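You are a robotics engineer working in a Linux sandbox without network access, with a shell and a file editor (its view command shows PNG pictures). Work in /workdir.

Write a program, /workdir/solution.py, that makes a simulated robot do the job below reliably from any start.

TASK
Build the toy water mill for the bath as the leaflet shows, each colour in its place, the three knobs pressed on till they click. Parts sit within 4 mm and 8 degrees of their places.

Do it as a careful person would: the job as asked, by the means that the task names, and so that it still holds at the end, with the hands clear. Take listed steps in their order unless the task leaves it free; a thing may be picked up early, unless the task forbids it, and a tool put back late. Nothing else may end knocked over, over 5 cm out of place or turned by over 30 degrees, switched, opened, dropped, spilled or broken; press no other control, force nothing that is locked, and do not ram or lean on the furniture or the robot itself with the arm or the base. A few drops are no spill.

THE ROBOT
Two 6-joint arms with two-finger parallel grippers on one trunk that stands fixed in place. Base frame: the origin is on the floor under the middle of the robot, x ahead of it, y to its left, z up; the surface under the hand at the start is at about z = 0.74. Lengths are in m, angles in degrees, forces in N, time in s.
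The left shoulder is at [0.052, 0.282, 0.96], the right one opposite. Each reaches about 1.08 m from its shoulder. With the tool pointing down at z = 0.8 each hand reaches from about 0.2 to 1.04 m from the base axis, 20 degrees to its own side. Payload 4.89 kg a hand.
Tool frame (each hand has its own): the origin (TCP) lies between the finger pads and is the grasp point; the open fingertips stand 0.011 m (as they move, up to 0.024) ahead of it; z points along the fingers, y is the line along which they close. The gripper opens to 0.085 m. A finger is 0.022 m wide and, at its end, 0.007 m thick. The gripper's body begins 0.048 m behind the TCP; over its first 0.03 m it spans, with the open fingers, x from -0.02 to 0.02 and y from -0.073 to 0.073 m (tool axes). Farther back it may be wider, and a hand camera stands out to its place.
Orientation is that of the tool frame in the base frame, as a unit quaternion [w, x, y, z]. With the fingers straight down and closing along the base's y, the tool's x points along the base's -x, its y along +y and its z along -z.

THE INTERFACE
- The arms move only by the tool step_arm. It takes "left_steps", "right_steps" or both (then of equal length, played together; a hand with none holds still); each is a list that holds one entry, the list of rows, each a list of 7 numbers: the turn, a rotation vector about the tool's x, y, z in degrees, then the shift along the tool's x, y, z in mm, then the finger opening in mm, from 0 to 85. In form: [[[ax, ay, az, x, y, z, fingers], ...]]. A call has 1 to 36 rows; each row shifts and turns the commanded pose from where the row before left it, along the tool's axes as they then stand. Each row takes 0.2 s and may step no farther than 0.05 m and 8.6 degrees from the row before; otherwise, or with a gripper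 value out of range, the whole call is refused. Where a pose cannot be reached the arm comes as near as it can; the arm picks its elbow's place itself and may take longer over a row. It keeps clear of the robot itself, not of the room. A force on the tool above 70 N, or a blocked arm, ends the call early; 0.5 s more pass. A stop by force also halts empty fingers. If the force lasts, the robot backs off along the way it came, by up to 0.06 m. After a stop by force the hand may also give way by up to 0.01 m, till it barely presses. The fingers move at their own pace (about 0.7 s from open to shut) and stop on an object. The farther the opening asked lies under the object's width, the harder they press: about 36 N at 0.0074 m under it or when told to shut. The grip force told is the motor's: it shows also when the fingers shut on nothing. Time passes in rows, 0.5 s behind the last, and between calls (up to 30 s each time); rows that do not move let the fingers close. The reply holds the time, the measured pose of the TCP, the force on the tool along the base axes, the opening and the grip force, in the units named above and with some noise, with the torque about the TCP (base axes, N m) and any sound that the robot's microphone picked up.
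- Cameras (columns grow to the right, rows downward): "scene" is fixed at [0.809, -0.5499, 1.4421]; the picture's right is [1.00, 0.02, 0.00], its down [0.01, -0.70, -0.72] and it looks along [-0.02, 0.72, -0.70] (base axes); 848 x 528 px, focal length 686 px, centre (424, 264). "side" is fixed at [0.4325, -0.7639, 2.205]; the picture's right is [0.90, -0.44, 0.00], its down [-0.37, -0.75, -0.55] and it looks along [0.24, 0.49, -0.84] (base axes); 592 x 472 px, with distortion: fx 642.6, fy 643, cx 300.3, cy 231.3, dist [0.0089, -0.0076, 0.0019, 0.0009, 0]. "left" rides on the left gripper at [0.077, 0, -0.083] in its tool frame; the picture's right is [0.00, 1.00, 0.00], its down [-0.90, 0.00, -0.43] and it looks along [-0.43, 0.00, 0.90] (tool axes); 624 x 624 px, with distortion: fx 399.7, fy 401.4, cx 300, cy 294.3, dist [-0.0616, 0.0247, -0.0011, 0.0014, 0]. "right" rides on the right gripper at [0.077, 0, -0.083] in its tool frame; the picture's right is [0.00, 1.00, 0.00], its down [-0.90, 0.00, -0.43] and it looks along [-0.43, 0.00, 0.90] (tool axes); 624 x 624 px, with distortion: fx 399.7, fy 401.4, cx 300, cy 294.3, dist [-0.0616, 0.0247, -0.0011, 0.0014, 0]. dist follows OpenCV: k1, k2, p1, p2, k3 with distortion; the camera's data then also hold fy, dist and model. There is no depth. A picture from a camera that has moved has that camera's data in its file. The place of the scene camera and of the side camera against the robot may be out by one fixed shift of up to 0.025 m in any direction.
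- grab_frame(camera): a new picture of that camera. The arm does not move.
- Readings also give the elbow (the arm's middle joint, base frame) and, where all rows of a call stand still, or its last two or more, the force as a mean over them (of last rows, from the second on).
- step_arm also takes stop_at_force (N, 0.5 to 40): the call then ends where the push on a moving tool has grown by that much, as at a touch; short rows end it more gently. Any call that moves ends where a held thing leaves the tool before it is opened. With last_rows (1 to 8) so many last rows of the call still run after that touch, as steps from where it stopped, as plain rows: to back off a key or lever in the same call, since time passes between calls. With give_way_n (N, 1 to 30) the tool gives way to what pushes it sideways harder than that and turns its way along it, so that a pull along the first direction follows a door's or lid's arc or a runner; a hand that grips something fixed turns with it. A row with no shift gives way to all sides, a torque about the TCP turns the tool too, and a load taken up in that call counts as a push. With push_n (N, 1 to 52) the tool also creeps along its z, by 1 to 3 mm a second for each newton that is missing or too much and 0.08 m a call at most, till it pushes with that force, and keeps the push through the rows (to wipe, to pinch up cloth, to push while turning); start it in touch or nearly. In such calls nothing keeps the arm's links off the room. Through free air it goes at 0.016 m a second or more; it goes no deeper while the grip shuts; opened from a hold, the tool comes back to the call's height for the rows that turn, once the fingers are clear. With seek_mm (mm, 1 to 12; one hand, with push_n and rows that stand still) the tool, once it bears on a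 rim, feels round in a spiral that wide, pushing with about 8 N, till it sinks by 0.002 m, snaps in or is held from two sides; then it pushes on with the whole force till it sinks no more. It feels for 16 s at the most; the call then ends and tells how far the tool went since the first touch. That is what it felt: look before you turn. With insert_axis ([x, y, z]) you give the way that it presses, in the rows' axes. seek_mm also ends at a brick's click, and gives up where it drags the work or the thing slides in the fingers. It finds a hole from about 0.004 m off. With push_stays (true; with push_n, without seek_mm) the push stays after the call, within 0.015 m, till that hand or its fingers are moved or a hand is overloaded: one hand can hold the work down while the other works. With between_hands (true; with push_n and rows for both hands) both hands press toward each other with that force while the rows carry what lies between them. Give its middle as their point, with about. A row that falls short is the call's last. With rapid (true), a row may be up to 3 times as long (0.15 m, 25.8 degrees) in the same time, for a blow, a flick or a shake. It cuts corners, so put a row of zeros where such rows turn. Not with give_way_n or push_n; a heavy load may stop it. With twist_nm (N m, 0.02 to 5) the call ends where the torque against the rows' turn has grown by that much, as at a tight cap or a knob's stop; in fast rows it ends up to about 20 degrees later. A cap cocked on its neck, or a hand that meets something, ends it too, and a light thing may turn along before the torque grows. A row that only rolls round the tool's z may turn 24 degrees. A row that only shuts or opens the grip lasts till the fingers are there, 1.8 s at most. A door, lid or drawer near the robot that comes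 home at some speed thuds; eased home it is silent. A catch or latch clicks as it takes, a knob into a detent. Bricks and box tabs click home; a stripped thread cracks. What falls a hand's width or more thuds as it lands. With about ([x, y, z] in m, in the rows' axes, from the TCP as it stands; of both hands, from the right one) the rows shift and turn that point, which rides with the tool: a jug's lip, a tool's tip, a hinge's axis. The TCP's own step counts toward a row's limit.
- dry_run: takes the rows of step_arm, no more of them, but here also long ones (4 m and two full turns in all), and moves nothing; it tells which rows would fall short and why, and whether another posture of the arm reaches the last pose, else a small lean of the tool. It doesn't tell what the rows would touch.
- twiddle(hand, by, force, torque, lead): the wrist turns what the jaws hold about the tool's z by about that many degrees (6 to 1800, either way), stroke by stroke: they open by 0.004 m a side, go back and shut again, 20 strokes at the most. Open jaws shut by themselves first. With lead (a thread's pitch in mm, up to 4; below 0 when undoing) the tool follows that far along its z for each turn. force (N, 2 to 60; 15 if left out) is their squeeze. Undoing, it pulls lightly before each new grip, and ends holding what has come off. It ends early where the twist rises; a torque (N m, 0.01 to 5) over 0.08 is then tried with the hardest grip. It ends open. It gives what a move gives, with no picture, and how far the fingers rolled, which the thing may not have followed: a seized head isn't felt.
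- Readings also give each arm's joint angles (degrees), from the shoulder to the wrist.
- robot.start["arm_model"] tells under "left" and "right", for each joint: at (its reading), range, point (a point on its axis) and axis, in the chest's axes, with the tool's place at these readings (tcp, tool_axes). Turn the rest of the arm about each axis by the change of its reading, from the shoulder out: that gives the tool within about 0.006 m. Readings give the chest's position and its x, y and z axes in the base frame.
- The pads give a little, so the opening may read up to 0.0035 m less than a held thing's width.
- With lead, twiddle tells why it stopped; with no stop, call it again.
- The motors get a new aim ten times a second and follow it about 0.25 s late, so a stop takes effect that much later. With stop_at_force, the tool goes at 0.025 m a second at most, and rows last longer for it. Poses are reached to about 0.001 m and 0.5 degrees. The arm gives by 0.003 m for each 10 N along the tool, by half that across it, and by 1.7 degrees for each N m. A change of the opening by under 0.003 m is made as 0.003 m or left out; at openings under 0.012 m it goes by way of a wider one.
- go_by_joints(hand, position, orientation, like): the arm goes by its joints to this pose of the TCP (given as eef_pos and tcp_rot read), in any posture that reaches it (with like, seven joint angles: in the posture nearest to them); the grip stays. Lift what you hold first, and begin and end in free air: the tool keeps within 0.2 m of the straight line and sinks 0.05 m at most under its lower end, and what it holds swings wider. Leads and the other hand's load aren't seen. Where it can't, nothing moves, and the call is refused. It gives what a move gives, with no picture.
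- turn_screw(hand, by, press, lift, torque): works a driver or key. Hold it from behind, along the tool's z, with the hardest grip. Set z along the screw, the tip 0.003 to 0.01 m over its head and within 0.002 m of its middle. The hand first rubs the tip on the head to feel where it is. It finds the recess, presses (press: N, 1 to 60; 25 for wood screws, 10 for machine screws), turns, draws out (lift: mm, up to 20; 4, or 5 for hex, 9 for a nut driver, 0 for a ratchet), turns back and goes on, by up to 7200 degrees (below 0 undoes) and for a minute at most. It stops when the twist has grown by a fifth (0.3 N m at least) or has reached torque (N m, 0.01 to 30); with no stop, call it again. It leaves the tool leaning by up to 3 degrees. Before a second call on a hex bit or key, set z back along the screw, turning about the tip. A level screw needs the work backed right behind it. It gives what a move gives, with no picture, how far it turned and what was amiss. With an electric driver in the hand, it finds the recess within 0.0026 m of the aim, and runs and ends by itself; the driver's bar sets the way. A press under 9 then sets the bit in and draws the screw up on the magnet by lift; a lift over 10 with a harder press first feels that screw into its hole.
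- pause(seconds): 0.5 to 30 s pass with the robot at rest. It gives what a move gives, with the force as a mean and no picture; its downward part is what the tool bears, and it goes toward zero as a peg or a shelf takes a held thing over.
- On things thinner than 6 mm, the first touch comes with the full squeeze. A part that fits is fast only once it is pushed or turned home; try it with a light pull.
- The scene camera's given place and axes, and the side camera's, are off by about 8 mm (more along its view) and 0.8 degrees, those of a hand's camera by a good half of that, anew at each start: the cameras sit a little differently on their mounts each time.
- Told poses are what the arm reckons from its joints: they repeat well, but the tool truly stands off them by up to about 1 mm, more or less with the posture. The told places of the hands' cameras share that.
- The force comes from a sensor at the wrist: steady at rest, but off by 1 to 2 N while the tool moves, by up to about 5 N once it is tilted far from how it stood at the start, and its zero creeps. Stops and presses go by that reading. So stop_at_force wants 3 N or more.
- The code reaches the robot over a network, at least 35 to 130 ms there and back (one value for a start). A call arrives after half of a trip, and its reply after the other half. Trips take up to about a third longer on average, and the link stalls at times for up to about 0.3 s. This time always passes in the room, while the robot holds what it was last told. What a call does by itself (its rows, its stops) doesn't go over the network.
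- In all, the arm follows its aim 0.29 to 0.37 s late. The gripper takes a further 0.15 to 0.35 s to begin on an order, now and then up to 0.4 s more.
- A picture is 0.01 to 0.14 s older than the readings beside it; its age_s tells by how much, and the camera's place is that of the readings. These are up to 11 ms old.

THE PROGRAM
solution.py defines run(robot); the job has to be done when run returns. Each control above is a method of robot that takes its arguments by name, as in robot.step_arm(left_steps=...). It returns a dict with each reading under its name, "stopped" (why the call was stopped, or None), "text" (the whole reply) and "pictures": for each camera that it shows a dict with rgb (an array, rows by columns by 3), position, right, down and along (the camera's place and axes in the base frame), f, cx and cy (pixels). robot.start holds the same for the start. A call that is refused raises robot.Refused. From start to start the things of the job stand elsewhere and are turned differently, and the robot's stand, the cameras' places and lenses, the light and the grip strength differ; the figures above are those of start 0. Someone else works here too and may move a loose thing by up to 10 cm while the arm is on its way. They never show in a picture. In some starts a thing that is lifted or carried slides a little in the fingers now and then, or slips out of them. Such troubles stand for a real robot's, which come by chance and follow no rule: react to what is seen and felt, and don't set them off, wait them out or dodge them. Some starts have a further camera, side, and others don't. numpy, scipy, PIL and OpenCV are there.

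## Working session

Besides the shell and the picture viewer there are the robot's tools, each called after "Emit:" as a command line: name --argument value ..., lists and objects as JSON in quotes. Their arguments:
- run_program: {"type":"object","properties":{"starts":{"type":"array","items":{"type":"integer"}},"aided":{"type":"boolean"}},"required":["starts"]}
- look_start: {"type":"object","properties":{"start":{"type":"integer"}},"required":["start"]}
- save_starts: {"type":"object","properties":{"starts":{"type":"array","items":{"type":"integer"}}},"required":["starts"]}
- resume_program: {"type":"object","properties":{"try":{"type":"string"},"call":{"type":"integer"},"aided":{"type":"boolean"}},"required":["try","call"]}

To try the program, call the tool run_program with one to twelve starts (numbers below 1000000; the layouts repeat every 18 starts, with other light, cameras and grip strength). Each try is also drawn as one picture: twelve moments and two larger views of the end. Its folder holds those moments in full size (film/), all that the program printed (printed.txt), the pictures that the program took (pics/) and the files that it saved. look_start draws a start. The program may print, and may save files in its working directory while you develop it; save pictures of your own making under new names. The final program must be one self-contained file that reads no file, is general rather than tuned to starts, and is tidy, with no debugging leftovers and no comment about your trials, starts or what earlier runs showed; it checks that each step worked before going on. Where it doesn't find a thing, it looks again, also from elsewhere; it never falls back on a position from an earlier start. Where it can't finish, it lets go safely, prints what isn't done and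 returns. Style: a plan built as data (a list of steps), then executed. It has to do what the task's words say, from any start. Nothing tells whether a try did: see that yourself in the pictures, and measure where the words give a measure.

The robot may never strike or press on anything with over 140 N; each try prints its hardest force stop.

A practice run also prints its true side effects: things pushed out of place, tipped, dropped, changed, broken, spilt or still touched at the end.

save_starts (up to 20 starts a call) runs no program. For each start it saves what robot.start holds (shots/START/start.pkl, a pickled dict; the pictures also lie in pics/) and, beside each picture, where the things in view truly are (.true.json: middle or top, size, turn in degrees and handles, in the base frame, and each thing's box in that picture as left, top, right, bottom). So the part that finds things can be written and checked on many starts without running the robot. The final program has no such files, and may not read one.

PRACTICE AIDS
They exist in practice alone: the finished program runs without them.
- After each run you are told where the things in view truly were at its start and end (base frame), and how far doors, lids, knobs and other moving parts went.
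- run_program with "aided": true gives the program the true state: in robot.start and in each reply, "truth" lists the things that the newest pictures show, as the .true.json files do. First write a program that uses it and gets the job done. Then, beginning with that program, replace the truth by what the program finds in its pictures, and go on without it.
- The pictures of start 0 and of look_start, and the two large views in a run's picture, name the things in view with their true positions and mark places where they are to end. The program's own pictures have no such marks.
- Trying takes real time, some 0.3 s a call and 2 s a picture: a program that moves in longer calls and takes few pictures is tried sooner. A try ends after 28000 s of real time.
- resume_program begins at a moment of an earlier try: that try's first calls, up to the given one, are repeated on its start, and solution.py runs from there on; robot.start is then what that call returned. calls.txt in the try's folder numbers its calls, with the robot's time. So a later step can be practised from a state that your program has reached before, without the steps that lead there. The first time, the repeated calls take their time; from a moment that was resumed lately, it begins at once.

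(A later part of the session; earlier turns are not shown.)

```bash
cd /workdir; cat src/70_job.py
```

```text
# ---------------------------------------------------------------------------------------------
# What is known of the parts.
# ---------------------------------------------------------------------------------------------

# How far a pose may be off, as three shifts and three turns: of a part that has stayed where it was, of one at its
# place in the mill, of one about to be gripped, and of one that lies steady or has slid in the fingers (tool axes).
UNMOVED, SEATED = (0.8, 0.8, 0.3, 0.1, 0.1, 0.5), (1.5, 1.5, 1.5, 1.5, 1.5, 1.5)
BETWEEN_FINGERS = (1.5, 1.5, 0.4, 0.1, 0.1, 1.5)
STEADY, SLID = (0.7, 0.3, 0.7, 0.5, 0.7, 0.5), (1.5, 0.3, 2, 0.5, 4, 0.5)


class World:
    """The parts, loose or built in, and their poses; a lost part has none."""

    def __init__(self):
        self.leaflet, self.base = Part("leaflet"), Part("base")
        self.loose = [Part(kind) for kind in KINDS for step in PLAN if step.kind == kind]
        self.built = {"base": self.base}

    @property
    def known(self):
        return [part for part in [self.leaflet, *self.built.values(), *self.loose] if part.pose is not None]

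    @property
    def lost(self):
        return [part for part in self.loose if part.pose is None]

    def terrain(self, without=None, floor=TRAVEL_FLOOR):
        return Terrain([part for part in self.known if part is not without], floor)

    def follow(self, part, views):
        """Updates a part's pose from the pictures; tells whether it is still about there."""
        fit = fit_part(part, part.settled(part.pose), views, self.known, ON_TABLE, (14, 7, 3, 2.5))
        there = confirmed(part, fit, views, self.known)
        if there:
            part.pose = fit.pose
        return there

    def find_base(self, views):
        fit = find(self.base, views, self.known)
        if fit is None:
            raise Mishap("the base isn't seen")
        self.base.pose = max(fit.pose, turned_round(self.base, fit.pose), key=partial(buoy_peg_relief, views))

    def fit_base(self, pose, views):
        """The base's fit near a pose, with all that stands on it; None unless the pictures pin it down there."""
        for _ in range(3):
            change = pose @ inverse(self.base.pose)
            others = [Part(part.kind, change @ part.pose) if part in self.built.values() else part
                      for part in self.known if part is not self.base]
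            fit = fit_part(self.base, pose, views, others, ON_TABLE, (14, 7, 3, 2.5))
            if mismatch(self.base.shape, fit.pose, pose) < 2:
                return fit if fit.spread[:2].max() < 1 and confirmed(self.base, fit, views, others) else None
            pose = self.base.laid(fit.pose)
        return None

    def base_guesses(self, views):
        """Where the base may have been moved to, going by it and by the bridges that stand on it."""
        beside = [part for part in self.known if part not in self.built.values()]
        for name in self.built.keys() & {"base", "long bridge", "short bridge"}:
            deck, (x, y, z) = self.built[name], PLACES[name]
            for pose in lying_guesses(deck, views, beside, shift(z=z)):
                pose = pose if pose[:, 0] @ self.base.pose[:, 0] > 0 else turned_round(deck, pose)
                yield pose @ shift(-x, -y, -z)

    def follow_base(self, views):
        """Updates the pose of the base and of all that stands on it, and looks for it if it has been moved."""
        base, old = self.base, self.base.laid(self.base.pose)
        fit = fit_part(base, old, views, self.known, UNMOVED, (6, 3, 2.5))
        if fit.support < 0.7:
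            fits = filter(None, (self.fit_base(pose, views) for pose in [old, *self.base_guesses(views)]))
            elsewhere = max(fits, key=lambda fit: fit.count, default=None)
            if elsewhere and elsewhere.count > 1.3 * fit.count and elsewhere.support > 1.2 * fit.support:
                fit = elsewhere
            elif not self.mill_shows(views):
                raise Mishap("the mill isn't where it was")
        change = fit.pose @ inverse(base.pose)
        for part in self.built.values():
            part.pose = change @ part.pose

    def mill_shows(self, views):
        """Whether the pictures show as much of the mill's outlines as they should."""
        fits = [fit_part(part, part.pose, views, self.known, UNMOVED, (4, 2.5)) for part in self.built.values()]
        return sum(fit.count for fit in fits) + 6 > 0.35 * sum(fit.expected for fit in fits)

    def search(self, part, views, fallen):
        """Looks for a lost part in the pictures; tells whether it was found."""
        part.pose = None
        places = [self.place_of(step) for step in PLAN if step.kind == part.kind and self.is_open(step)]
        fit = find(part, views, self.known, fallen, places)
        part.pose = fit and fit.pose
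        return fit is not None

    def is_open(self, step):
        return step.name not in self.built and self.is_borne(step)

    def is_borne(self, step):
        return all(name in self.built for name in step.on)

    def place_of(self, step, views=()):
        """Where the step's part belongs, going by the parts that take it as the pictures show them."""
        place = self.base.pose @ shift(*step.place)
        spots, offsets = [], []
        for name in step.on:
            support = self.built[name]
            nominal = self.base.pose @ shift(*PLACES[name])
            spot = apply(nominal, (0, 0, support.mesh.high[2])) if support.shape.turned else place[:3, 3]
            if views and support is not self.base:
                freedom = 1, 1, 0.2, 0.3, 0.3, 0.3
                support.pose = fit_part(support, support.pose, views, self.known, freedom, (6, 3, 2.5)).pose
            twin = min(support.pose @ support.shape.twins, key=lambda pose: norm((pose - nominal)[:3, :3].ravel()))
            spots.append(spot)
            offsets.append((apply(twin @ inverse(nominal), spot) - spot) * [1, 1, 0])
        centre, offset = np.mean(spots, 0), np.mean(offsets, 0)
        levers = (spots - centre) * [1, 1, 0]
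        yaw = np.degrees(np.cross(levers, offsets)[:, 2].sum() / (np.sum(levers ** 2) + 1))
        return moved(place, np.r_[offset, yaw * Z], centre)

    def seen_in_place(self, step, views):
        """Whether the pictures show the step's part at its place."""
        part, place = self.built[step.name], self.place_of(step)
        axis, spins = np.array(part.shape.axis), range(0, 90, 15) if part.shape.spins else [0]
        freedom = SEATED + 10 * part.shape.spins * np.r_[0, 0, 0, axis]
        fits = [fit_part(part, place @ turn(axis, spin), views, self.known, freedom, (8, 4, 2.5), place[:3, :3])
                for spin in spins]
        fit = max(fits, key=lambda fit: fit.support * fit.count)
        there = fit.support > 0.45 if fit.expected >= 15 else coverage(part, fit.pose, views, self.known) > 0.6
        there = there and Part(part.kind, fit.pose).is_at(place)
        if there:
            part.pose = fit.pose
        return there

    def build_in(self, step, part):
        self.loose.remove(part)
        self.built[step.name] = part

    def take_back(self, step):
        part = self.built.pop(step.name)
        self.loose.append(part)
        part.pose = None


# ---------------------------------------------------------------------------------------------
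# The job.
# ---------------------------------------------------------------------------------------------

def stance(x, y, z, yaw=0, lean=0):
    return shift(x, y, z) @ turn(Z, yaw) @ turn(Y, -lean) @ DOWN


# Tool poses and finger openings from which the hands' cameras see the kit, and then the table's far corners.
LOOKOUTS = {"left": [(stance(710, 170, 990), 85), (stance(810, 190, 1020, -25, 22), 45),
                     (stance(810, 390, 1020, 25, 22), 85), (stance(700, 430, 990), 45)],
            "right": [(stance(700, -130, 990), 85), (stance(810, -150, 1020, -15, 22), 45),
                      (stance(800, -30, 1020, 30, 22), 85)]}
FAR_LOOKOUTS = {"left": [(stance(720, 620, 1000), 85), (stance(830, 560, 1010, 30, 25), 45),
                         (stance(900, 380, 1000, -90, 10), 85)],
                "right": [(stance(700, -400, 1000), 85), (stance(840, -340, 1010, -20, 25), 45),
                          (stance(900, -90, 1000, 90, 10), 85)]}
PARKING = {"left": stance(520, 500, 1040), "right": stance(520, -480, 1040)}
ATTEMPTS, REGRASPS = 8, 4
# Where to aim, from a part's place, on each try to lower it home.
NUDGES = [(0, 0), (0, 0), (1.5, 0), (-1.5, 0), (0, 1.5), (0, -1.5)]
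HARDEST_PRESS = 52.0


@dataclass
class Hold:
    """A part in a hand: its pose in the tool frame, where it was taken, and whether the camera shows it so."""
    arm: Arm
    part: Part
    grip: Grip
    pose: np.ndarray
    origin: np.ndarray
    seen: bool = True

    def tool_for(self, pose):
        return pose @ inverse(self.pose)


def centred(pose, grip):
    """A part's pose in the tool frame once the pads have closed on it."""
    middle, across = apply(pose, grip.middle), pose[:3, :3] @ grip.across
    square = step_between(np.eye(4), swing(across, Y))[3:]
    return moved(pose, np.r_[0, -middle[1], 0, square], middle)


class Builder:
    """Carries out the steps of the plan."""

    def __init__(self, robot):
        self.arms, self.world = [Arm(robot, side) for side in LOOKOUTS], World()
        self.troubles = Mishap, robot.Refused
        self.hold, self.calibrated, self.clicked = None, set(), set()
        self.failed_tools, self.failures = [], Counter()

    # Moving

    def held_by(self, arm):
        return self.hold if self.hold and self.hold.arm is arm else None

    def cargo(self, arm, opening):
        """Points on the hand and on what it holds, in the tool frame."""
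        points, hold = hand_points(round(opening)), self.held_by(arm)
        return np.vstack([points, apply(hold.pose, hold.part.mesh.surface(6)[0])]) if hold else points

    def terrain(self, arm):
        """What the hand has to keep clear of. A part is carried just over the tallest of the loose ones."""
        if not self.held_by(arm):
            return self.world.terrain()
        heights = [np.ptp(part.mesh.corners[:, 2]) for part in self.world.loose if part is not self.hold.part]
        return self.world.terrain(floor=TABLE + 12 + max(heights, default=30))

    def go(self, arm, waypoints, **options):
        """A move that has to come to its end."""
        arrived = arm.move(waypoints, **options)
        self.check_hold(arm)
        if not arrived:
            raise Mishap(f"the {arm.side} hand was stopped on its way")

    def check_hold(self, arm):
        hold = self.held_by(arm)
        if hold and arm.width < arm.opening + 1.2:
            self.hold = None
            raise Mishap(f"the {hold.part.kind} slipped out of the fingers")

    def travel(self, arm, goal, opening=None):
        """Takes the hand through free air to as near over the goal as that allows, the other one out of its way."""
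        for other in self.arms:
            if other is not arm:
                self.park(other)
        self.fly(arm, goal, opening)

    def park(self, arm):
        if norm((arm.aim - PARKING[arm.side])[:3, 3]) > 5:
            self.fly(arm, PARKING[arm.side], None)

    def fly(self, arm, goal, opening):
        self.lift(arm)
        terrain, cargo = self.terrain(arm), self.cargo(arm, max(arm.width, opening or 0))
        way = route(arm, terrain.clear_of(goal, cargo), terrain, cargo, low=bool(self.held_by(arm)))
        self.go(arm, way, stride=32, opening=opening)
        arm.trust_readings()

    def lift(self, arm):
        rise = self.terrain(arm).travel_rise(apply(arm.aim, self.cargo(arm, arm.width)))
        if rise > 5:
            self.go(arm, [raised(arm.aim, rise * share) for share in (0.03, 0.08, 0.16, 0.3, 0.5, 0.75, 1)])

    def descend(self, arm, tool):
        """Squares the hand up over a pose and brings it straight down there, minding any touch."""
        over = raised(tool, max(arm.aim[2, 3] - tool[2, 3] - 5, 0))
        arrived = arm.move([over, tool], stop_at_force=6)
        self.check_hold(arm)
        if not arrived and arm.pose[2, 3] > tool[2, 3] + 2:
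            self.failed_tools.append(tool)
            raise Mishap(f"the {arm.side} hand met something on its way down")
        if not arrived:
            self.go(arm, [raised(tool, arm.pose[2, 3] + 0.7 - tool[2, 3])])

    def feel_down(self, arm, tool):
        """Lowers the hand slowly till it touches, or to a little under the pose; gives how far over it that is."""
        arm.move([raised(tool, -2)], stride=1.5, stop_at_force=5)
        self.check_hold(arm)
        return arm.pose[2, 3] - tool[2, 3]

    # Seeing

    def look(self, arm):
        """A picture from the hand, which also updates how a part lies in its fingers."""
        view, hold = arm.look(), self.held_by(arm)
        if hold:
            view.carried = Part(hold.part.kind, view.tool @ hold.pose)
            self.follow_held(view)
        return view

    def look_from(self, lookouts):
        """Takes pictures from the lookouts that can be reached; the first good ones calibrate each camera."""
        views = []
        for arm in self.arms:
            for pose, opening in lookouts[arm.side]:
                with suppress(Mishap):
                    self.travel(arm, pose, opening)
                    views.append(self.look(arm))
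            own = [view for view in views if view.arm is arm]
            if own and arm not in self.calibrated:
                balance_colours(arm, own)
                if calibrate_mount(arm, own) > 0.5:
                    self.calibrated.add(arm)
        return views

    def inspect(self, point):
        """Close, slanting pictures of a point from three sides."""
        arms, views = self.arms if point[1] > -40 else self.arms[::-1], []
        for yaws in ((0,), (115, 80, 50), (-115, -80, -50)):
            for yaw, arm, lean in itertools.product(yaws, arms, (25, 12, 0)):
                pose = stance(*point, yaw, lean) @ shift(2 * (25 - lean), 0, -120)
                if arm.reaches(self.world.terrain().clear_of(pose, hand_points(85))):
                    with suppress(Mishap):
                        self.travel(arm, pose, 85)
                        views.append(self.look(arm))
                        break
        return views

    def survey(self):
        """Looks over the table with both hands, and finds anew whatever isn't where it was."""
        world, views = self.world, self.look_from(LOOKOUTS)
        if len(self.calibrated) < len(self.arms):
            views += self.look_from(FAR_LOOKOUTS)
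        if len(self.calibrated) < len(self.arms):
            raise Mishap("a hand's camera doesn't show its fingers clearly")
        if world.leaflet.pose is None:
            world.leaflet.pose = find_leaflet(world.leaflet, views)
        first = world.base.pose is None
        if first:
            world.find_base(views)
        world.follow_base(views)
        self.verify([step for step in PLAN if step.name in world.built], views)
        for part in world.loose:
            if part.pose is not None and not world.follow(part, views):
                part.pose = None
        if first:
            for part in world.lost:
                world.search(part, views, fallen=False)
        for part in world.lost:
            self.track_down(part, views)
        if world.lost:
            views += self.look_from(FAR_LOOKOUTS) + self.inspect(world.base.middle)
        for part in world.lost:
            self.track_down(part, views)

    def verify(self, steps, views):
        """Takes back the steps whose parts aren't seen at their places, neither in these pictures nor from close by."""
        world = self.world
        for step in steps:
            if not world.is_borne(step) or not (world.seen_in_place(step, views) or world.seen_in_place(
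                    step, self.inspect(world.built[step.name].middle))):
                world.take_back(step)
                self.clicked.discard(step.name)

    def track_down(self, part, views):
        """Finds a part that may have fallen, and looks at it closely to see how it lies."""
        world = self.world
        if not world.search(part, views, fallen=True):
            return
        close = self.inspect(part.middle)
        if close and world.search(part, close, fallen=True):
            if part.shape is KNOB:
                part.pose = turned_by_hole(part, part.pose, close)
                part.pose = fit_part(part, part.pose, close, world.known, (3, 3, 3, 4, 4, 4)).pose
            part.pose = part.settled(part.pose)

    def follow_held(self, view):
        """Checks how the part lies in the fingers: as it did, or slid down."""
        part, others = view.carried, self.world.known

        def refit(drop, freedom):
            return fit_part(part, raised(part.pose, -drop), [view], others, freedom, (7, 3.5, 2.5), view.tool[:3, :3])

        steady = refit(0, STEADY)
        slid = max((refit(drop, SLID) for drop in (0, 3, 6, 9, 13)), key=lambda fit: fit.count)
        fit = slid if slid.count > 1.12 * steady.count + 3 else steady
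        self.hold.seen = fit.support > 0.38 or fit.expected < 25
        if self.hold.seen:
            part.pose, self.hold.pose = fit.pose, inverse(view.tool) @ fit.pose

    # Handling

    def take(self, part, carry):
        """Grasps a loose part."""
        world, arm, grasp, width = self.world, carry.arm, carry.grasp, carry.grasp.grip.width
        planned = part.pose = part.pose @ carry.start_twin
        self.travel(arm, planned @ grasp.tool, width + 2 * TAKE_GAP)
        if not world.follow(part, [self.look(arm)]) or mismatch(part.shape, part.pose, planned) > 8:
            part.pose = None
            raise Mishap(f"the {part.kind} isn't where it was")
        self.descend(arm, part.settled(part.pose) @ grasp.tool)
        view = self.look(arm)
        fit, part.pose = fit_part(part, part.settled(part.pose), [view], world.known, BETWEEN_FINGERS), None
        if fit.support < 0.3 and fit.expected > 20:
            raise Mishap(f"the {part.kind} isn't between the fingers")
        arm.grip(width - 6.5)
        if abs(arm.width - width) > 3.5:
            self.failed_tools.append(arm.pose)
            arm.grip(width + 2 * TAKE_GAP)
            raise Mishap(f"the fingers missed the {part.kind}")
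        self.hold = Hold(arm, part, grasp.grip, centred(inverse(view.tool) @ fit.pose, grasp.grip), fit.pose)

    def release(self):
        hold, self.hold = self.hold, None
        hold.part.pose = hold.arm.pose @ hold.pose
        hold.arm.grip(hold.grip.width + 2 * RELEASE_GAP)

    def put_down(self, pose):
        """Sets the held part on the table."""
        hold, arm = self.hold, self.hold.arm
        self.travel(arm, hold.tool_for(pose))
        self.look(arm)
        self.descend(arm, raised(hold.tool_for(pose), 9))
        self.feel_down(arm, hold.tool_for(pose))
        self.release()
        self.lift(arm)

    def hover(self, arm, goal, opening=None):
        """Brings the hand over a pose that depends on where the mill stands, and gives its picture from there."""
        for _ in range(3):
            tool = goal()
            self.travel(arm, tool, opening)
            view = self.look(arm)
            self.world.follow_base([view])
            if norm((goal() - tool)[:3, 3]) < 12:
                return view
        raise Mishap("the mill doesn't stay where it is")

    def insert(self, step, twin):
        """Brings the held part to its place and lowers it till it sits."""
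        world, hold, arm = self.world, self.hold, self.hold.arm

        def goal(*views):
            return hold.tool_for(world.place_of(step, views) @ twin)

        overview = self.hover(arm, goal)
        tool = goal(overview)
        depth = world.terrain().overlaps(apply(world.place_of(step), hold.part.mesh.surface(2)[0]), 4)[0]
        for nudge in NUDGES:
            self.descend(arm, raised(tool, depth + 10))
            arm.trust_readings()
            views = [overview, self.look(arm)]
            world.follow_base(views[1:])
            before, tool = tool, goal(*views)
            if not hold.seen or norm((tool - before)[:2, 3]) > 10:
                raise Mishap(f"the {step.name} isn't seen over its place")
            aimed = shift(*nudge) @ tool
            self.go(arm, [raised(aimed, depth + 4)], stride=4)
            short = self.feel_down(arm, aimed)
            if short < (4.5 if step.clicks else 2.5):
                return
            self.go(arm, [raised(arm.aim, depth + 10 - short)], stride=6)
        raise Mishap(f"the {step.name} doesn't go into its place")

    def press(self, step):
        """Presses a knob down with shut fingertips till it clicks."""
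        world, knob = self.world, self.world.built[step.name]
        knob.pose = world.place_of(step)
        arm, tip = pressing_stance(self.arms, knob, world.terrain(knob))
        self.hover(arm, lambda: knob.pose @ tip, 0)
        for nudge in NUDGES[1:]:
            if self.bear_down(arm, shift(*nudge) @ knob.pose @ tip):
                self.clicked.add(step.name)
                return
        raise Mishap(f"the {step.name} didn't click")

    def bear_down(self, arm, tool):
        """Touches down at a pose, pushes harder and harder, and lets up; tells whether a click was heard."""
        clicks = arm.clicks
        self.descend(arm, raised(tool, 7))
        self.feel_down(arm, tool)
        touch = arm.aim
        for depth in range(5, 45, 5):
            if arm.clicks > clicks or arm.force[2] > HARDEST_PRESS:
                break
            arm.move([raised(touch, -depth)], stride=2.5)
        self.go(arm, [raised(touch, 8)], stride=5)
        return arm.clicks > clicks

    def free_hand(self):
        """Sets down what the hand still holds, if it can be where it was taken, to be looked at anew."""
        hold, terrain = self.hold, self.world.terrain()
        part, spots = hold.part, free_spots(terrain, hold.part.mesh.radius, 4)
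        middle = apply(hold.origin, part.mesh.middle)
        for pose in [hold.origin] + [part.laid(shift(*spot - middle) @ hold.origin) for spot in spots]:
            if self.hold and terrain.overlaps(apply(pose, part.mesh.surface(4)[0]), 0)[0] < 5:
                with suppress(Mishap):
                    self.put_down(pose)
        part.pose = None
        if self.hold:
            raise Mishap(f"there is no room to set the {part.kind} down")

    # The steps

    def choose(self, step):
        """The loose part to use for a step: the one that lies nearest to its place."""
        place = self.world.place_of(step)
        parts = [part for part in self.world.loose if part.kind == step.kind and part.pose is not None]
        if not parts:
            raise Mishap(f"no {step.kind} is found")
        return min(parts, key=lambda part: norm(part.middle - place[:3, 3]))

    def add(self, step):
        """Takes a part to its place, by way of the table if one grasp won't do, and lets it go there."""
        world, part = self.world, self.choose(step)
        for _ in range(REGRASPS):
            place = world.place_of(step)
            if part.is_at(place):
                world.build_in(step, part)
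                return
            part.pose = part.settled(part.pose)
            end = Stop(place, place)
            carry = Planner(self.arms, part, world.terrain(part), self.failed_tools).first_leg(end)
            self.take(part, carry)
            if carry.stop is end:
                break
            self.put_down(carry.stop.release @ carry.end_twin)
            part.pose = carry.stop.rest
        else:
            raise Mishap(f"the {part.kind} can't be turned the right way")
        clicks = carry.arm.clicks
        try:
            self.insert(step, carry.end_twin)
        except Mishap:
            if self.hold:
                self.failed_tools.append(self.hold.tool_for(place @ carry.end_twin))
            raise
        self.release()
        world.build_in(step, part)
        if carry.arm.clicks > clicks:
            self.clicked.add(step.name)
        self.check(step, carry.arm)

    def check(self, step, arm):
        """Makes sure that a part is at its place now that the hand has left it."""
        self.lift(arm)
        views = [self.look(arm)]
        self.world.follow_base(views)
        self.verify([step], views)
        if step.name not in self.world.built:
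            raise Mishap(f"the {step.name} isn't seen at its place")

    def is_done(self, step):
        return step.name in self.world.built and (not step.clicks or step.name in self.clicked)

    def perform(self, step):
        if step.name not in self.world.built:
            self.add(step)
        if not self.is_done(step):
            self.press(step)

    def next_step(self):
        """The first step that isn't done; None if there is none, or if it has failed too often."""
        step = next((step for step in PLAN if not self.is_done(step)), None)
        return step if self.failures[step] < ATTEMPTS else None

    def build(self):
        """Works through the plan. After any trouble, and at the end, it looks everything over."""
        in_doubt = True
        while self.next_step():
            try:
                if self.hold:
                    self.free_hand()
                if in_doubt:
                    self.survey()
                in_doubt = False
                self.perform(self.next_step())
                if not self.next_step():
                    in_doubt = True
                    self.verify(PLAN, self.inspect(self.world.built["long bridge"].middle))
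            except self.troubles as trouble:
                print(f"Trouble: {trouble}")
                self.failures[self.next_step()] += 1
                in_doubt = True

    def let_go(self):
        """Lowers what the hand still holds till it rests on something, and opens the fingers."""
        arm = self.hold.arm
        arm.move([raised(arm.aim, TABLE - arm.aim[2, 3])], stop_at_force=5)
        self.release()

    def finish(self):
        for action in (self.free_hand, self.let_go):
            with suppress(*self.troubles):
                if self.hold:
                    action()
        for arm in self.arms:
            with suppress(*self.troubles):
                self.park(arm)


def run(robot):
    builder = Builder(robot)
    try:
        builder.build()
    finally:
        builder.finish()
    missing = [step.name for step in PLAN if not builder.is_done(step)]
    print("Not done: " + ", ".join(missing) if missing else "The water mill is built.")
```

```bash
cd /workdir; cat src/10_geometry.py src/15_parts.py
```

```text
import itertools
from collections import Counter
from contextlib import suppress
from dataclasses import dataclass
from functools import cached_property, lru_cache, partial

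import cv2
import numpy as np
from scipy import ndimage
from scipy.spatial import ConvexHull, Delaunay, KDTree
from scipy.spatial.transform import Rotation

# ---------------------------------------------------------------------------------------------
# Geometry. Lengths are in mm, angles in degrees, poses are 4 x 4 matrices.
# ---------------------------------------------------------------------------------------------

X, Y, Z = np.eye(3)


def shift(x=0.0, y=0.0, z=0.0):
    pose = np.eye(4)
    pose[:3, 3] = x, y, z
    return pose


def turn(axis, degrees=1.0):
    pose = np.eye(4)
    pose[:3, :3] = cv2.Rodrigues(np.radians(np.asarray(axis, float) * degrees))[0]
    return pose


def inverse(pose):
    return np.linalg.inv(pose)


def apply(pose, points):
    return np.asarray(points) @ pose[:3, :3].T + pose[:3, 3]


def apply_each(poses, points):
    return np.float32(points) @ np.float32(poses[:, :3, :3]).transpose(0, 2, 1) + np.float32(poses[:, None, :3, 3])


def moved(pose, step, pivot=None):
    """The pose after a step (shift, rotation vector) in its parent's axes, turning about a pivot."""
    pivot = pose[:3, 3] if pivot is None else pivot
    return shift(*(pivot + step[:3])) @ turn(step[3:]) @ shift(*-pivot) @ pose


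def raised(poses, rise):
    poses = poses.copy()
    poses[..., 2, 3] += rise
    return poses


def step_between(start, end):
    spin = Rotation.from_matrix(end[:3, :3] @ start[:3, :3].T).as_rotvec(degrees=True)
    return np.r_[end[:3, 3] - start[:3, 3], spin]


def norm(vectors):
    return np.linalg.norm(vectors, axis=-1)


def unit(vectors):
    return vectors / np.maximum(norm(vectors), 1e-12)[..., None]


def angle(a, b):
    return np.degrees(np.arccos(np.clip(unit(a) @ unit(b), -1, 1)))


def swing(start, end):
    """The least turn that takes one direction to another."""
    axis = np.cross(start, end)
    return turn(unit(axis) if norm(axis) > 1e-9 else X, angle(start, end))


def heading(vector):
    return np.degrees(np.arctan2(vector[1], vector[0]))


def wrapped(degrees, period=360):
    return (degrees + period / 2) % period - period / 2


def circle(radius, sides, centre=(0, 0), first=0.0, sweep=360.0):
    angles = np.radians(first + np.linspace(0, sweep, sides, endpoint=sweep < 360))
    return np.c_[np.cos(angles), np.sin(angles)] * radius + centre


def skin(rings):
    """Triangles that join closed, counter-clockwise rings of points, from the bottom outward and up."""
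    low, high = np.array(rings[:-1]), np.array(rings[1:])
    low_next, high_next = np.roll(low, -1, 1), np.roll(high, -1, 1)
    halves = np.stack([low, low_next, high_next], 2), np.stack([low, high_next, high], 2)
    return np.concatenate(halves).reshape(-1, 3, 3)


def level(ring, z):
    return np.c_[ring, np.full(len(ring), z)]


def lathe(profile, sides=20):
    """A turned body from its (radius, z) profile."""
    return skin([level(circle(radius, sides), z) for radius, z in profile])


def prism(outline, low, high, holes=()):
    """An upright prism on a counter-clockwise outline."""
    loops = [np.array(outline, float)] + [hole[::-1] for hole in holes]
    points = np.vstack(loops)

    def inside(point):
        return sum(cv2.pointPolygonTest(np.float32(loop), tuple(point), False) > 0 for loop in loops) == 1

    caps = [points[corners] for corners in Delaunay(points).simplices if inside(points[corners].mean(0))]
    walls = [skin([level(loop, low), level(loop, high)]) for loop in loops]
    return np.vstack([[level(cap, high) for cap in caps], [level(cap[::-1], low) for cap in caps], *walls])


def box(low, high):
    (x0, y0, z0), (x1, y1, z1) = low, high
    return prism([(x0, y0), (x1, y0), (x1, y1), (x0, y1)], z0, z1)


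class Mesh:
    """Closed pieces of triangles. Plain pieces don't have the thing's colour."""

    def __init__(self, pieces, plain=()):
        faces = np.vstack([*pieces, *plain])
        coloured = np.arange(len(faces)) < sum(map(len, pieces))
        normals = np.cross(faces[:, 1] - faces[:, 0], faces[:, 2] - faces[:, 0])
        real = norm(normals) > 1e-6
        self.faces, self.coloured = faces[real], coloured[real]
        self.normals, self.areas = unit(normals[real]), norm(normals[real]) / 2
        corners = faces.reshape(-1, 3)
        self.low, self.high = corners.min(0), corners.max(0)
        self.middle = (self.low + self.high) / 2
        self.radius = norm(corners - self.middle).max()
        self.corners = np.array(list(itertools.product(*zip(self.low, self.high))))

    @cached_property
    def edges(self):
        """Points along the coloured pieces' ridges: (point, direction, the two faces' normals)."""
        waiting, rows = {}, []
        for index in np.flatnonzero(self.coloured):
            corners = [tuple(corner) for corner in np.round(self.faces[index], 4)]
            for a, b in zip(corners, corners[1:] + corners[:1]):
                other = waiting.pop((b, a), None)
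                if other is None:
                    waiting[a, b] = index
                    continue
                along, normals = np.subtract(b, a), self.normals[[index, other]]
                if np.cross(*normals) @ unit(along) > 0.02:
                    count = int(np.ceil(norm(along) / 2))
                    rows += [(a + along * (k + 0.5) / count, unit(along), *normals) for k in range(count)]
        return np.array(rows).transpose(1, 0, 2)

    @lru_cache(maxsize=None)
    def surface(self, spacing):
        """Evenly spread points on the surface, and whether each lies on a coloured piece."""
        random = np.random.default_rng(0)
        count = min(int(12 * self.areas.sum() / spacing ** 2), 800_000)
        chosen = random.choice(len(self.faces), count, p=self.areas / self.areas.sum())
        points = np.einsum("nk,nkj->nj", random.dirichlet([0.6] * 3, count), self.faces[chosen])
        _, first = np.unique(np.round((points - self.middle) / spacing), axis=0, return_index=True)
        return points[first], self.coloured[chosen[first]]

    @cached_property
    def hull(self):
        return ConvexHull(np.unique(np.round(self.faces.reshape(-1, 3), 4), axis=0))

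    @cached_property
    def mass_centre(self):
        volumes = np.linalg.det(self.faces)
        return volumes @ self.faces.sum(1) / (4 * volumes.sum())

    def cast(self, pose, eye, rays):
        """How far each unit ray from the eye runs to the mesh (inf for a miss), and the face it meets."""
        eye, rays = apply(inverse(pose), eye), rays @ pose[:3, :3]
        depth, face = np.full(len(rays), np.inf), np.zeros(len(rays), int)
        near = np.flatnonzero(norm(np.cross(rays, self.middle - eye)) < self.radius)
        front = np.flatnonzero(np.einsum("nj,nj->n", eye - self.faces[:, 0], self.normals) > 1e-3)
        if len(near) and len(front):
            a, b, c = np.linalg.inv(self.faces[front] - eye).transpose(2, 1, 0).astype(np.float32)
            a, b, c = (rays[near].astype(np.float32) @ corner for corner in (a, b, c))
            nearness = np.where(np.minimum(np.minimum(a, b), c) >= 0, a + b + c, 0)
            face[near] = front[nearness.argmax(1)]
            with np.errstate(divide="ignore"):
                depth[near] = 1 / nearness.max(1)
        return depth, face


# ---------------------------------------------------------------------------------------------
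# The kit, and the plan of its leaflet.
# ---------------------------------------------------------------------------------------------

TABLE = 740.0
PLATE_TOP, BRIDGE_THICKNESS, PILLAR_BODY, SPIGOT, SPINNER_HEIGHT = 14.0, 8.0, 74.0, 8.0, 14.0
FORK_HEIGHT, AXLE_HEIGHT = 42.0, 35.0
BUOY_PEG = (88.0, -44.0, PLATE_TOP)
LEAFLET_WIDTH = 420.0


@dataclass(frozen=True)
class Grip:
    """Where the pads take a part: their middle, the line along which they close, and the width."""
    middle: tuple
    across: tuple
    width: float


@dataclass(frozen=True, eq=False)
class Shape:
    """A part's body, the turns that leave it as it is, its grips and its main axis.

    A turned part looks the same at any angle about that axis; one that spins may stand at any angle about it.
    """
    mesh: Mesh
    twins: np.ndarray
    grips: tuple = ()
    axis: tuple = (0, 0, 1)
    turned: bool = False
    spins: bool = False

    @cached_property
    def rests(self):
        """The ways in which it can lie on a level top at z = 0, the upright one first."""
        hull, centre, sides = self.mesh.hull, self.mesh.mass_centre, []
        for plane in sorted(np.unique(np.round(hull.equations, 5), axis=0), key=lambda plane: plane[2]):
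            rest = shift(z=-plane[3]) @ swing(plane[:3], -Z)
            corners = apply(rest, hull.points[hull.vertices])
            foot, rolling = corners[corners[:, 2] < 0.05], 20 * self.turned * np.cross(Z, rest[:3, 2])
            foot = cv2.convexHull(np.float32(np.vstack([foot - rolling, foot + rolling])[:, :2]))
            *over, height = apply(rest, centre)
            steady = cv2.pointPolygonTest(foot, over, True) > 0.12 * height
            downs = self.twins[:, :3, :3] @ plane[:3]
            if steady and all((downs @ other).max() < 0.985 for other, _ in sides):
                sides.append((plane[:3], rest))
        return [shift(*-apply(rest, self.mesh.middle)[:2]) @ rest for _, rest in sides]


def turns(axis, count):
    return np.array([turn(axis, 360 * k / count) for k in range(count)])


def round_shape(pieces, grips, plain=()):
    """A turned part, gripped at these (height, width) pairs or, if it is short enough, by its ends."""
    mesh = Mesh(pieces, plain)
    grips = [Grip((0, 0, height), (0, 1, 0), width) for height, width in grips]
    if mesh.high[2] < 60:
        grips.append(Grip(tuple(mesh.middle), (0, 0, 1), mesh.high[2]))
    return Shape(mesh, turns(Z, 24), tuple(grips), turned=True)


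def peg(x, y, z):
    return apply(shift(x, y, z), lathe([(0, 0), (5.9, 0), (5.9, 15.5), (4.5, 17), (0, 17)], 14))


def fork(x, z):
    side = [(18, 0), (10.5, FORK_HEIGHT), (6.5, FORK_HEIGHT), (3.5, FORK_HEIGHT - 4), (3.5, AXLE_HEIGHT - 3)]
    cheek = side + [(-across, up) for across, up in side[::-1]]
    return [apply(shift(x, 0, z) @ turn(X, 90), prism(cheek, low, low + 6)) for low in (18, -24)]


def base():
    def rim(inset, z):
        corners = zip([(99, 29.2), (-99, 29.2), (-99, -29.2), (99, -29.2)], range(0, 360, 90))
        return level(np.vstack([circle(35.7 - inset, 7, centre, first, 90) for centre, first in corners]), z)

    rims = [rim(0, 6.8), rim(0, PLATE_TOP - 2), rim(2, PLATE_TOP)]
    plate = skin([rims[0] * Z, *rims, rims[-1] * Z])
    pegs = [peg(x, 0, PLATE_TOP) for x in (-100, 0, 100)] + [peg(*BUOY_PEG)]
    foot = box((-100, -30, 0), (100, 30, 6.8))
    return Shape(Mesh([plate, *pegs, *fork(-50, PLATE_TOP), *fork(50, PLATE_TOP)], [foot]), turns(Z, 1))


def bridge(half_length, holes, forks, middle):
    edge = [(-half_length, -25), (half_length, -25), (half_length, 25), (-half_length, 25)]
    plate = prism(edge, 0, BRIDGE_THICKNESS, [circle(radius, 18, (x, 0)) for x, radius in holes])
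    cheeks = [cheek for x in forks for cheek in fork(x, BRIDGE_THICKNESS)]
    grips = tuple(Grip((middle, 0, BRIDGE_THICKNESS / 2), (0, side, 0), 50) for side in ((1, -1) if forks else (1,)))
    twins = turns(Z, 1) if forks else with_flips(turns(Z, 2), BRIDGE_THICKNESS / 2)
    return Shape(Mesh([plate, *cheeks]), twins, grips, (1, 0, 0))


def with_flips(twins, height):
    return np.vstack([twins, twins @ shift(z=height) @ turn(X, 180) @ shift(z=-height)])


def wheel():
    paddles = [apply(spoke, box((3, -14.8, -1), (28.8, 14.8, 1))) for spoke in turns(Y, 6)]
    disc = lathe([(0, 15), (19.8, 15), (19.8, 16.5), (0, 16.5)], 24)
    axle = apply(turn(X, 90), lathe([(0, -29), (3, -29), (3, 29), (0, 29)], 10))
    mesh = Mesh(paddles + [apply(turn(X, side), disc) for side in (90, -90)], [axle])
    grips = Grip((0, 0, 0), (1, 0, 0), 57.6), Grip((0, 0, 0), (0, 1, 0), 58), Grip((0, 0, 14), (0, 1, 0), 33)
    return Shape(mesh, with_flips(turns(Y, 6), 0), grips, (0, 1, 0), spins=True)


def spinner():
    hub = lathe([(6.5, 0), (11.2, 0), (11.2, SPINNER_HEIGHT), (6.5, SPINNER_HEIGHT), (6.5, 0)])
    blades = [apply(spoke, box((10, -1, 1.3), (25.8, 1, 12.7))) for spoke in turns(Z, 4)]
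    grips = (Grip((0, 0, SPINNER_HEIGHT / 2), (0, 1, 0), 51.6),)
    return Shape(Mesh([hub, *blades]), with_flips(turns(Z, 4), SPINNER_HEIGHT / 2), grips, spins=True)


def pillar(height):
    profile = [(0, 0), (10.8, 0), (10.8, PILLAR_BODY), (5.9, PILLAR_BODY), (5.9, height - 1.5), (4.4, height)]
    return round_shape([lathe(profile + [(0, height)])], [(60, 21.6)])


def funnel(neck, radius, band, height):
    outside = [(0, 0), (11, 0), (11, SPIGOT), (neck, SPIGOT), (radius, band), (radius, height)]
    inside = [(radius - 2, height), (radius - 2, height - 6), (3, SPIGOT + 3), (0, SPIGOT + 3)]
    return round_shape([lathe(outside + inside, 32)], [((band + height) / 2, 2 * radius)])


def buoy():
    body = lathe([(0, 0), (13.9, 0), (13.9, 19.2), (9.9, 26), (0, 26)])
    lamp = lathe([(0, 36), (6.5, 36), (6.45, 42.7), (2, 47), (0, 47)])
    return round_shape([body, lamp], [(11, 27.8)], [lathe([(0, 26.01), (9.9, 26.01), (6.5, 35.99), (0, 35.99)])])


def knob():
    profile = [(0, 0), (10.8, 0), (10.8, 14.5), (9.4, 17.7), (6.2, 19.8), (2.5, 20.8), (0, 20.8)]
    return round_shape([lathe(profile)], [(10, 21.6)])


def sieve():
    profile = [(0, 0), (25, 0), (25, 3), (7, 3), (7, 24.5), (5.5, 26), (0, 26)]
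    return round_shape([lathe(profile, 32)], [(16, 14), (1.5, 50)])


def leaflet():
    board = apply(turn(X, -30), box((-LEAFLET_WIDTH / 2, 0, 0), (LEAFLET_WIDTH / 2, 3, 300)))
    return Shape(Mesh([board]), turns(Z, 1))


WHEEL, KNOB = wheel(), knob()
# Each kind's colour and shape, in the order in which they are looked for: the large ones first.
KINDS = {
    "leaflet": ("white", leaflet()),
    "base": ("blue", base()),
    "long bridge": ("yellow", bridge(120, [(-100, 6.8), (-50, 7), (0, 6.8), (50, 12.5), (100, 6.8)], [-50], -40)),
    "short bridge": ("red", bridge(70, [(-50, 6.8), (0, 12.5), (50, 6.8)], [], 0)),
    "purple pillar": ("purple", pillar(108)),
    "orange pillar": ("orange", pillar(98)),
    "green pillar": ("green", pillar(93)),
    "red wheel": ("red", WHEEL),
    "yellow wheel": ("yellow", WHEEL),
    "pink wheel": ("pink", WHEEL),
    "large funnel": ("blue", funnel(16.1, 28, 32, 44)),
    "small funnel": ("green", funnel(15.6, 20, 25, 36)),
    "buoy": ("red", buoy()),
    "spinner": ("teal", spinner()),
    "sieve": ("white", sieve()),
    "red knob": ("red", KNOB),
    "white knob": ("white", KNOB),
}


@dataclass(frozen=True)
class Step:
    """One part to add: its place in the base's frame, and the parts that take it."""
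    name: str
    kind: str
    place: tuple
    on: tuple
    clicks: bool = False


LOWER_DECK = PLATE_TOP + PILLAR_BODY + BRIDGE_THICKNESS
UPPER_DECK = LOWER_DECK + PILLAR_BODY + BRIDGE_THICKNESS
PLAN = [
    Step("red wheel", "red wheel", (-50, 0, PLATE_TOP + AXLE_HEIGHT), ("base",)),
    Step("yellow wheel", "yellow wheel", (50, 0, PLATE_TOP + AXLE_HEIGHT), ("base",)),
    Step("buoy", "buoy", BUOY_PEG, ("base",)),
    Step("left orange pillar", "orange pillar", (-100, 0, PLATE_TOP), ("base",)),
    Step("middle orange pillar", "orange pillar", (0, 0, PLATE_TOP), ("base",)),
    Step("purple pillar", "purple pillar", (100, 0, PLATE_TOP), ("base",)),
    Step("long bridge", "long bridge", (0, 0, LOWER_DECK - BRIDGE_THICKNESS),
         ("left orange pillar", "middle orange pillar", "purple pillar")),
    Step("pink wheel", "pink wheel", (-50, 0, LOWER_DECK + AXLE_HEIGHT), ("long bridge",)),
    Step("spinner", "spinner", (100, 0, LOWER_DECK), ("purple pillar",)),
    Step("small funnel", "small funnel", (50, 0, LOWER_DECK - SPIGOT), ("long bridge",)),
    Step("red knob", "red knob", (100, 0, LOWER_DECK + SPINNER_HEIGHT), ("purple pillar",), clicks=True),
    Step("left green pillar", "green pillar", (-100, 0, LOWER_DECK), ("left orange pillar",)),
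    Step("middle green pillar", "green pillar", (0, 0, LOWER_DECK), ("middle orange pillar",)),
    Step("short bridge", "short bridge", (-50, 0, UPPER_DECK - BRIDGE_THICKNESS),
         ("left green pillar", "middle green pillar")),
    Step("left white knob", "white knob", (-100, 0, UPPER_DECK), ("left green pillar",), clicks=True),
    Step("middle white knob", "white knob", (0, 0, UPPER_DECK), ("middle green pillar",), clicks=True),
    Step("large funnel", "large funnel", (-50, 0, UPPER_DECK - SPIGOT), ("short bridge",)),
    Step("sieve", "sieve", (-50, 0, UPPER_DECK + 26), ("large funnel",)),
]
PLACES = {"base": (0, 0, 0), **{step.name: step.place for step in PLAN}}


@dataclass(eq=False)
class Part:
    """One piece of the kit, and its pose as far as that is known."""
    kind: str
    pose: np.ndarray = None

    def __post_init__(self):
        self.colour, self.shape = KINDS[self.kind]
        self.mesh = self.shape.mesh

    @property
    def middle(self):
        return apply(self.pose, self.mesh.middle)

    def is_at(self, place):
        """Whether it lies at the place, but for its symmetry."""
        axes = (place @ self.shape.twins)[:, :3, :3] @ self.shape.axis
        askew = angle(axes, self.pose[:3, :3] @ self.shape.axis).min()
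        return norm(self.middle - apply(place, self.mesh.middle)) < 3.5 and askew < 7

    def levelled(self, pose, rests):
        """The pose turned about the part's middle into the nearest of these rests, and its height in that rest."""
        frames = [rest @ inverse(twin) for rest in rests for twin in self.shape.twins]
        rest = max(frames, key=lambda frame: frame[2, :3] @ pose[2, :3])
        righting = step_between(np.eye(4), swing(pose[:3, :3] @ rest[2, :3], Z))
        return moved(pose, righting, apply(pose, self.mesh.middle)), rest[2, 3]

    def laid(self, pose):
        """The pose made to lie truly on the table."""
        pose, height = self.levelled(pose, self.shape.rests)
        return raised(pose, TABLE + height - pose[2, 3])

    def settled(self, pose):
        """The pose laid on the table, unless it leans on something or lies on top of it."""
        laid = self.laid(pose)
        corners = self.mesh.corners
        return laid if np.abs(apply(laid, corners) - apply(pose, corners))[:, 2].max() < 4 else pose
```

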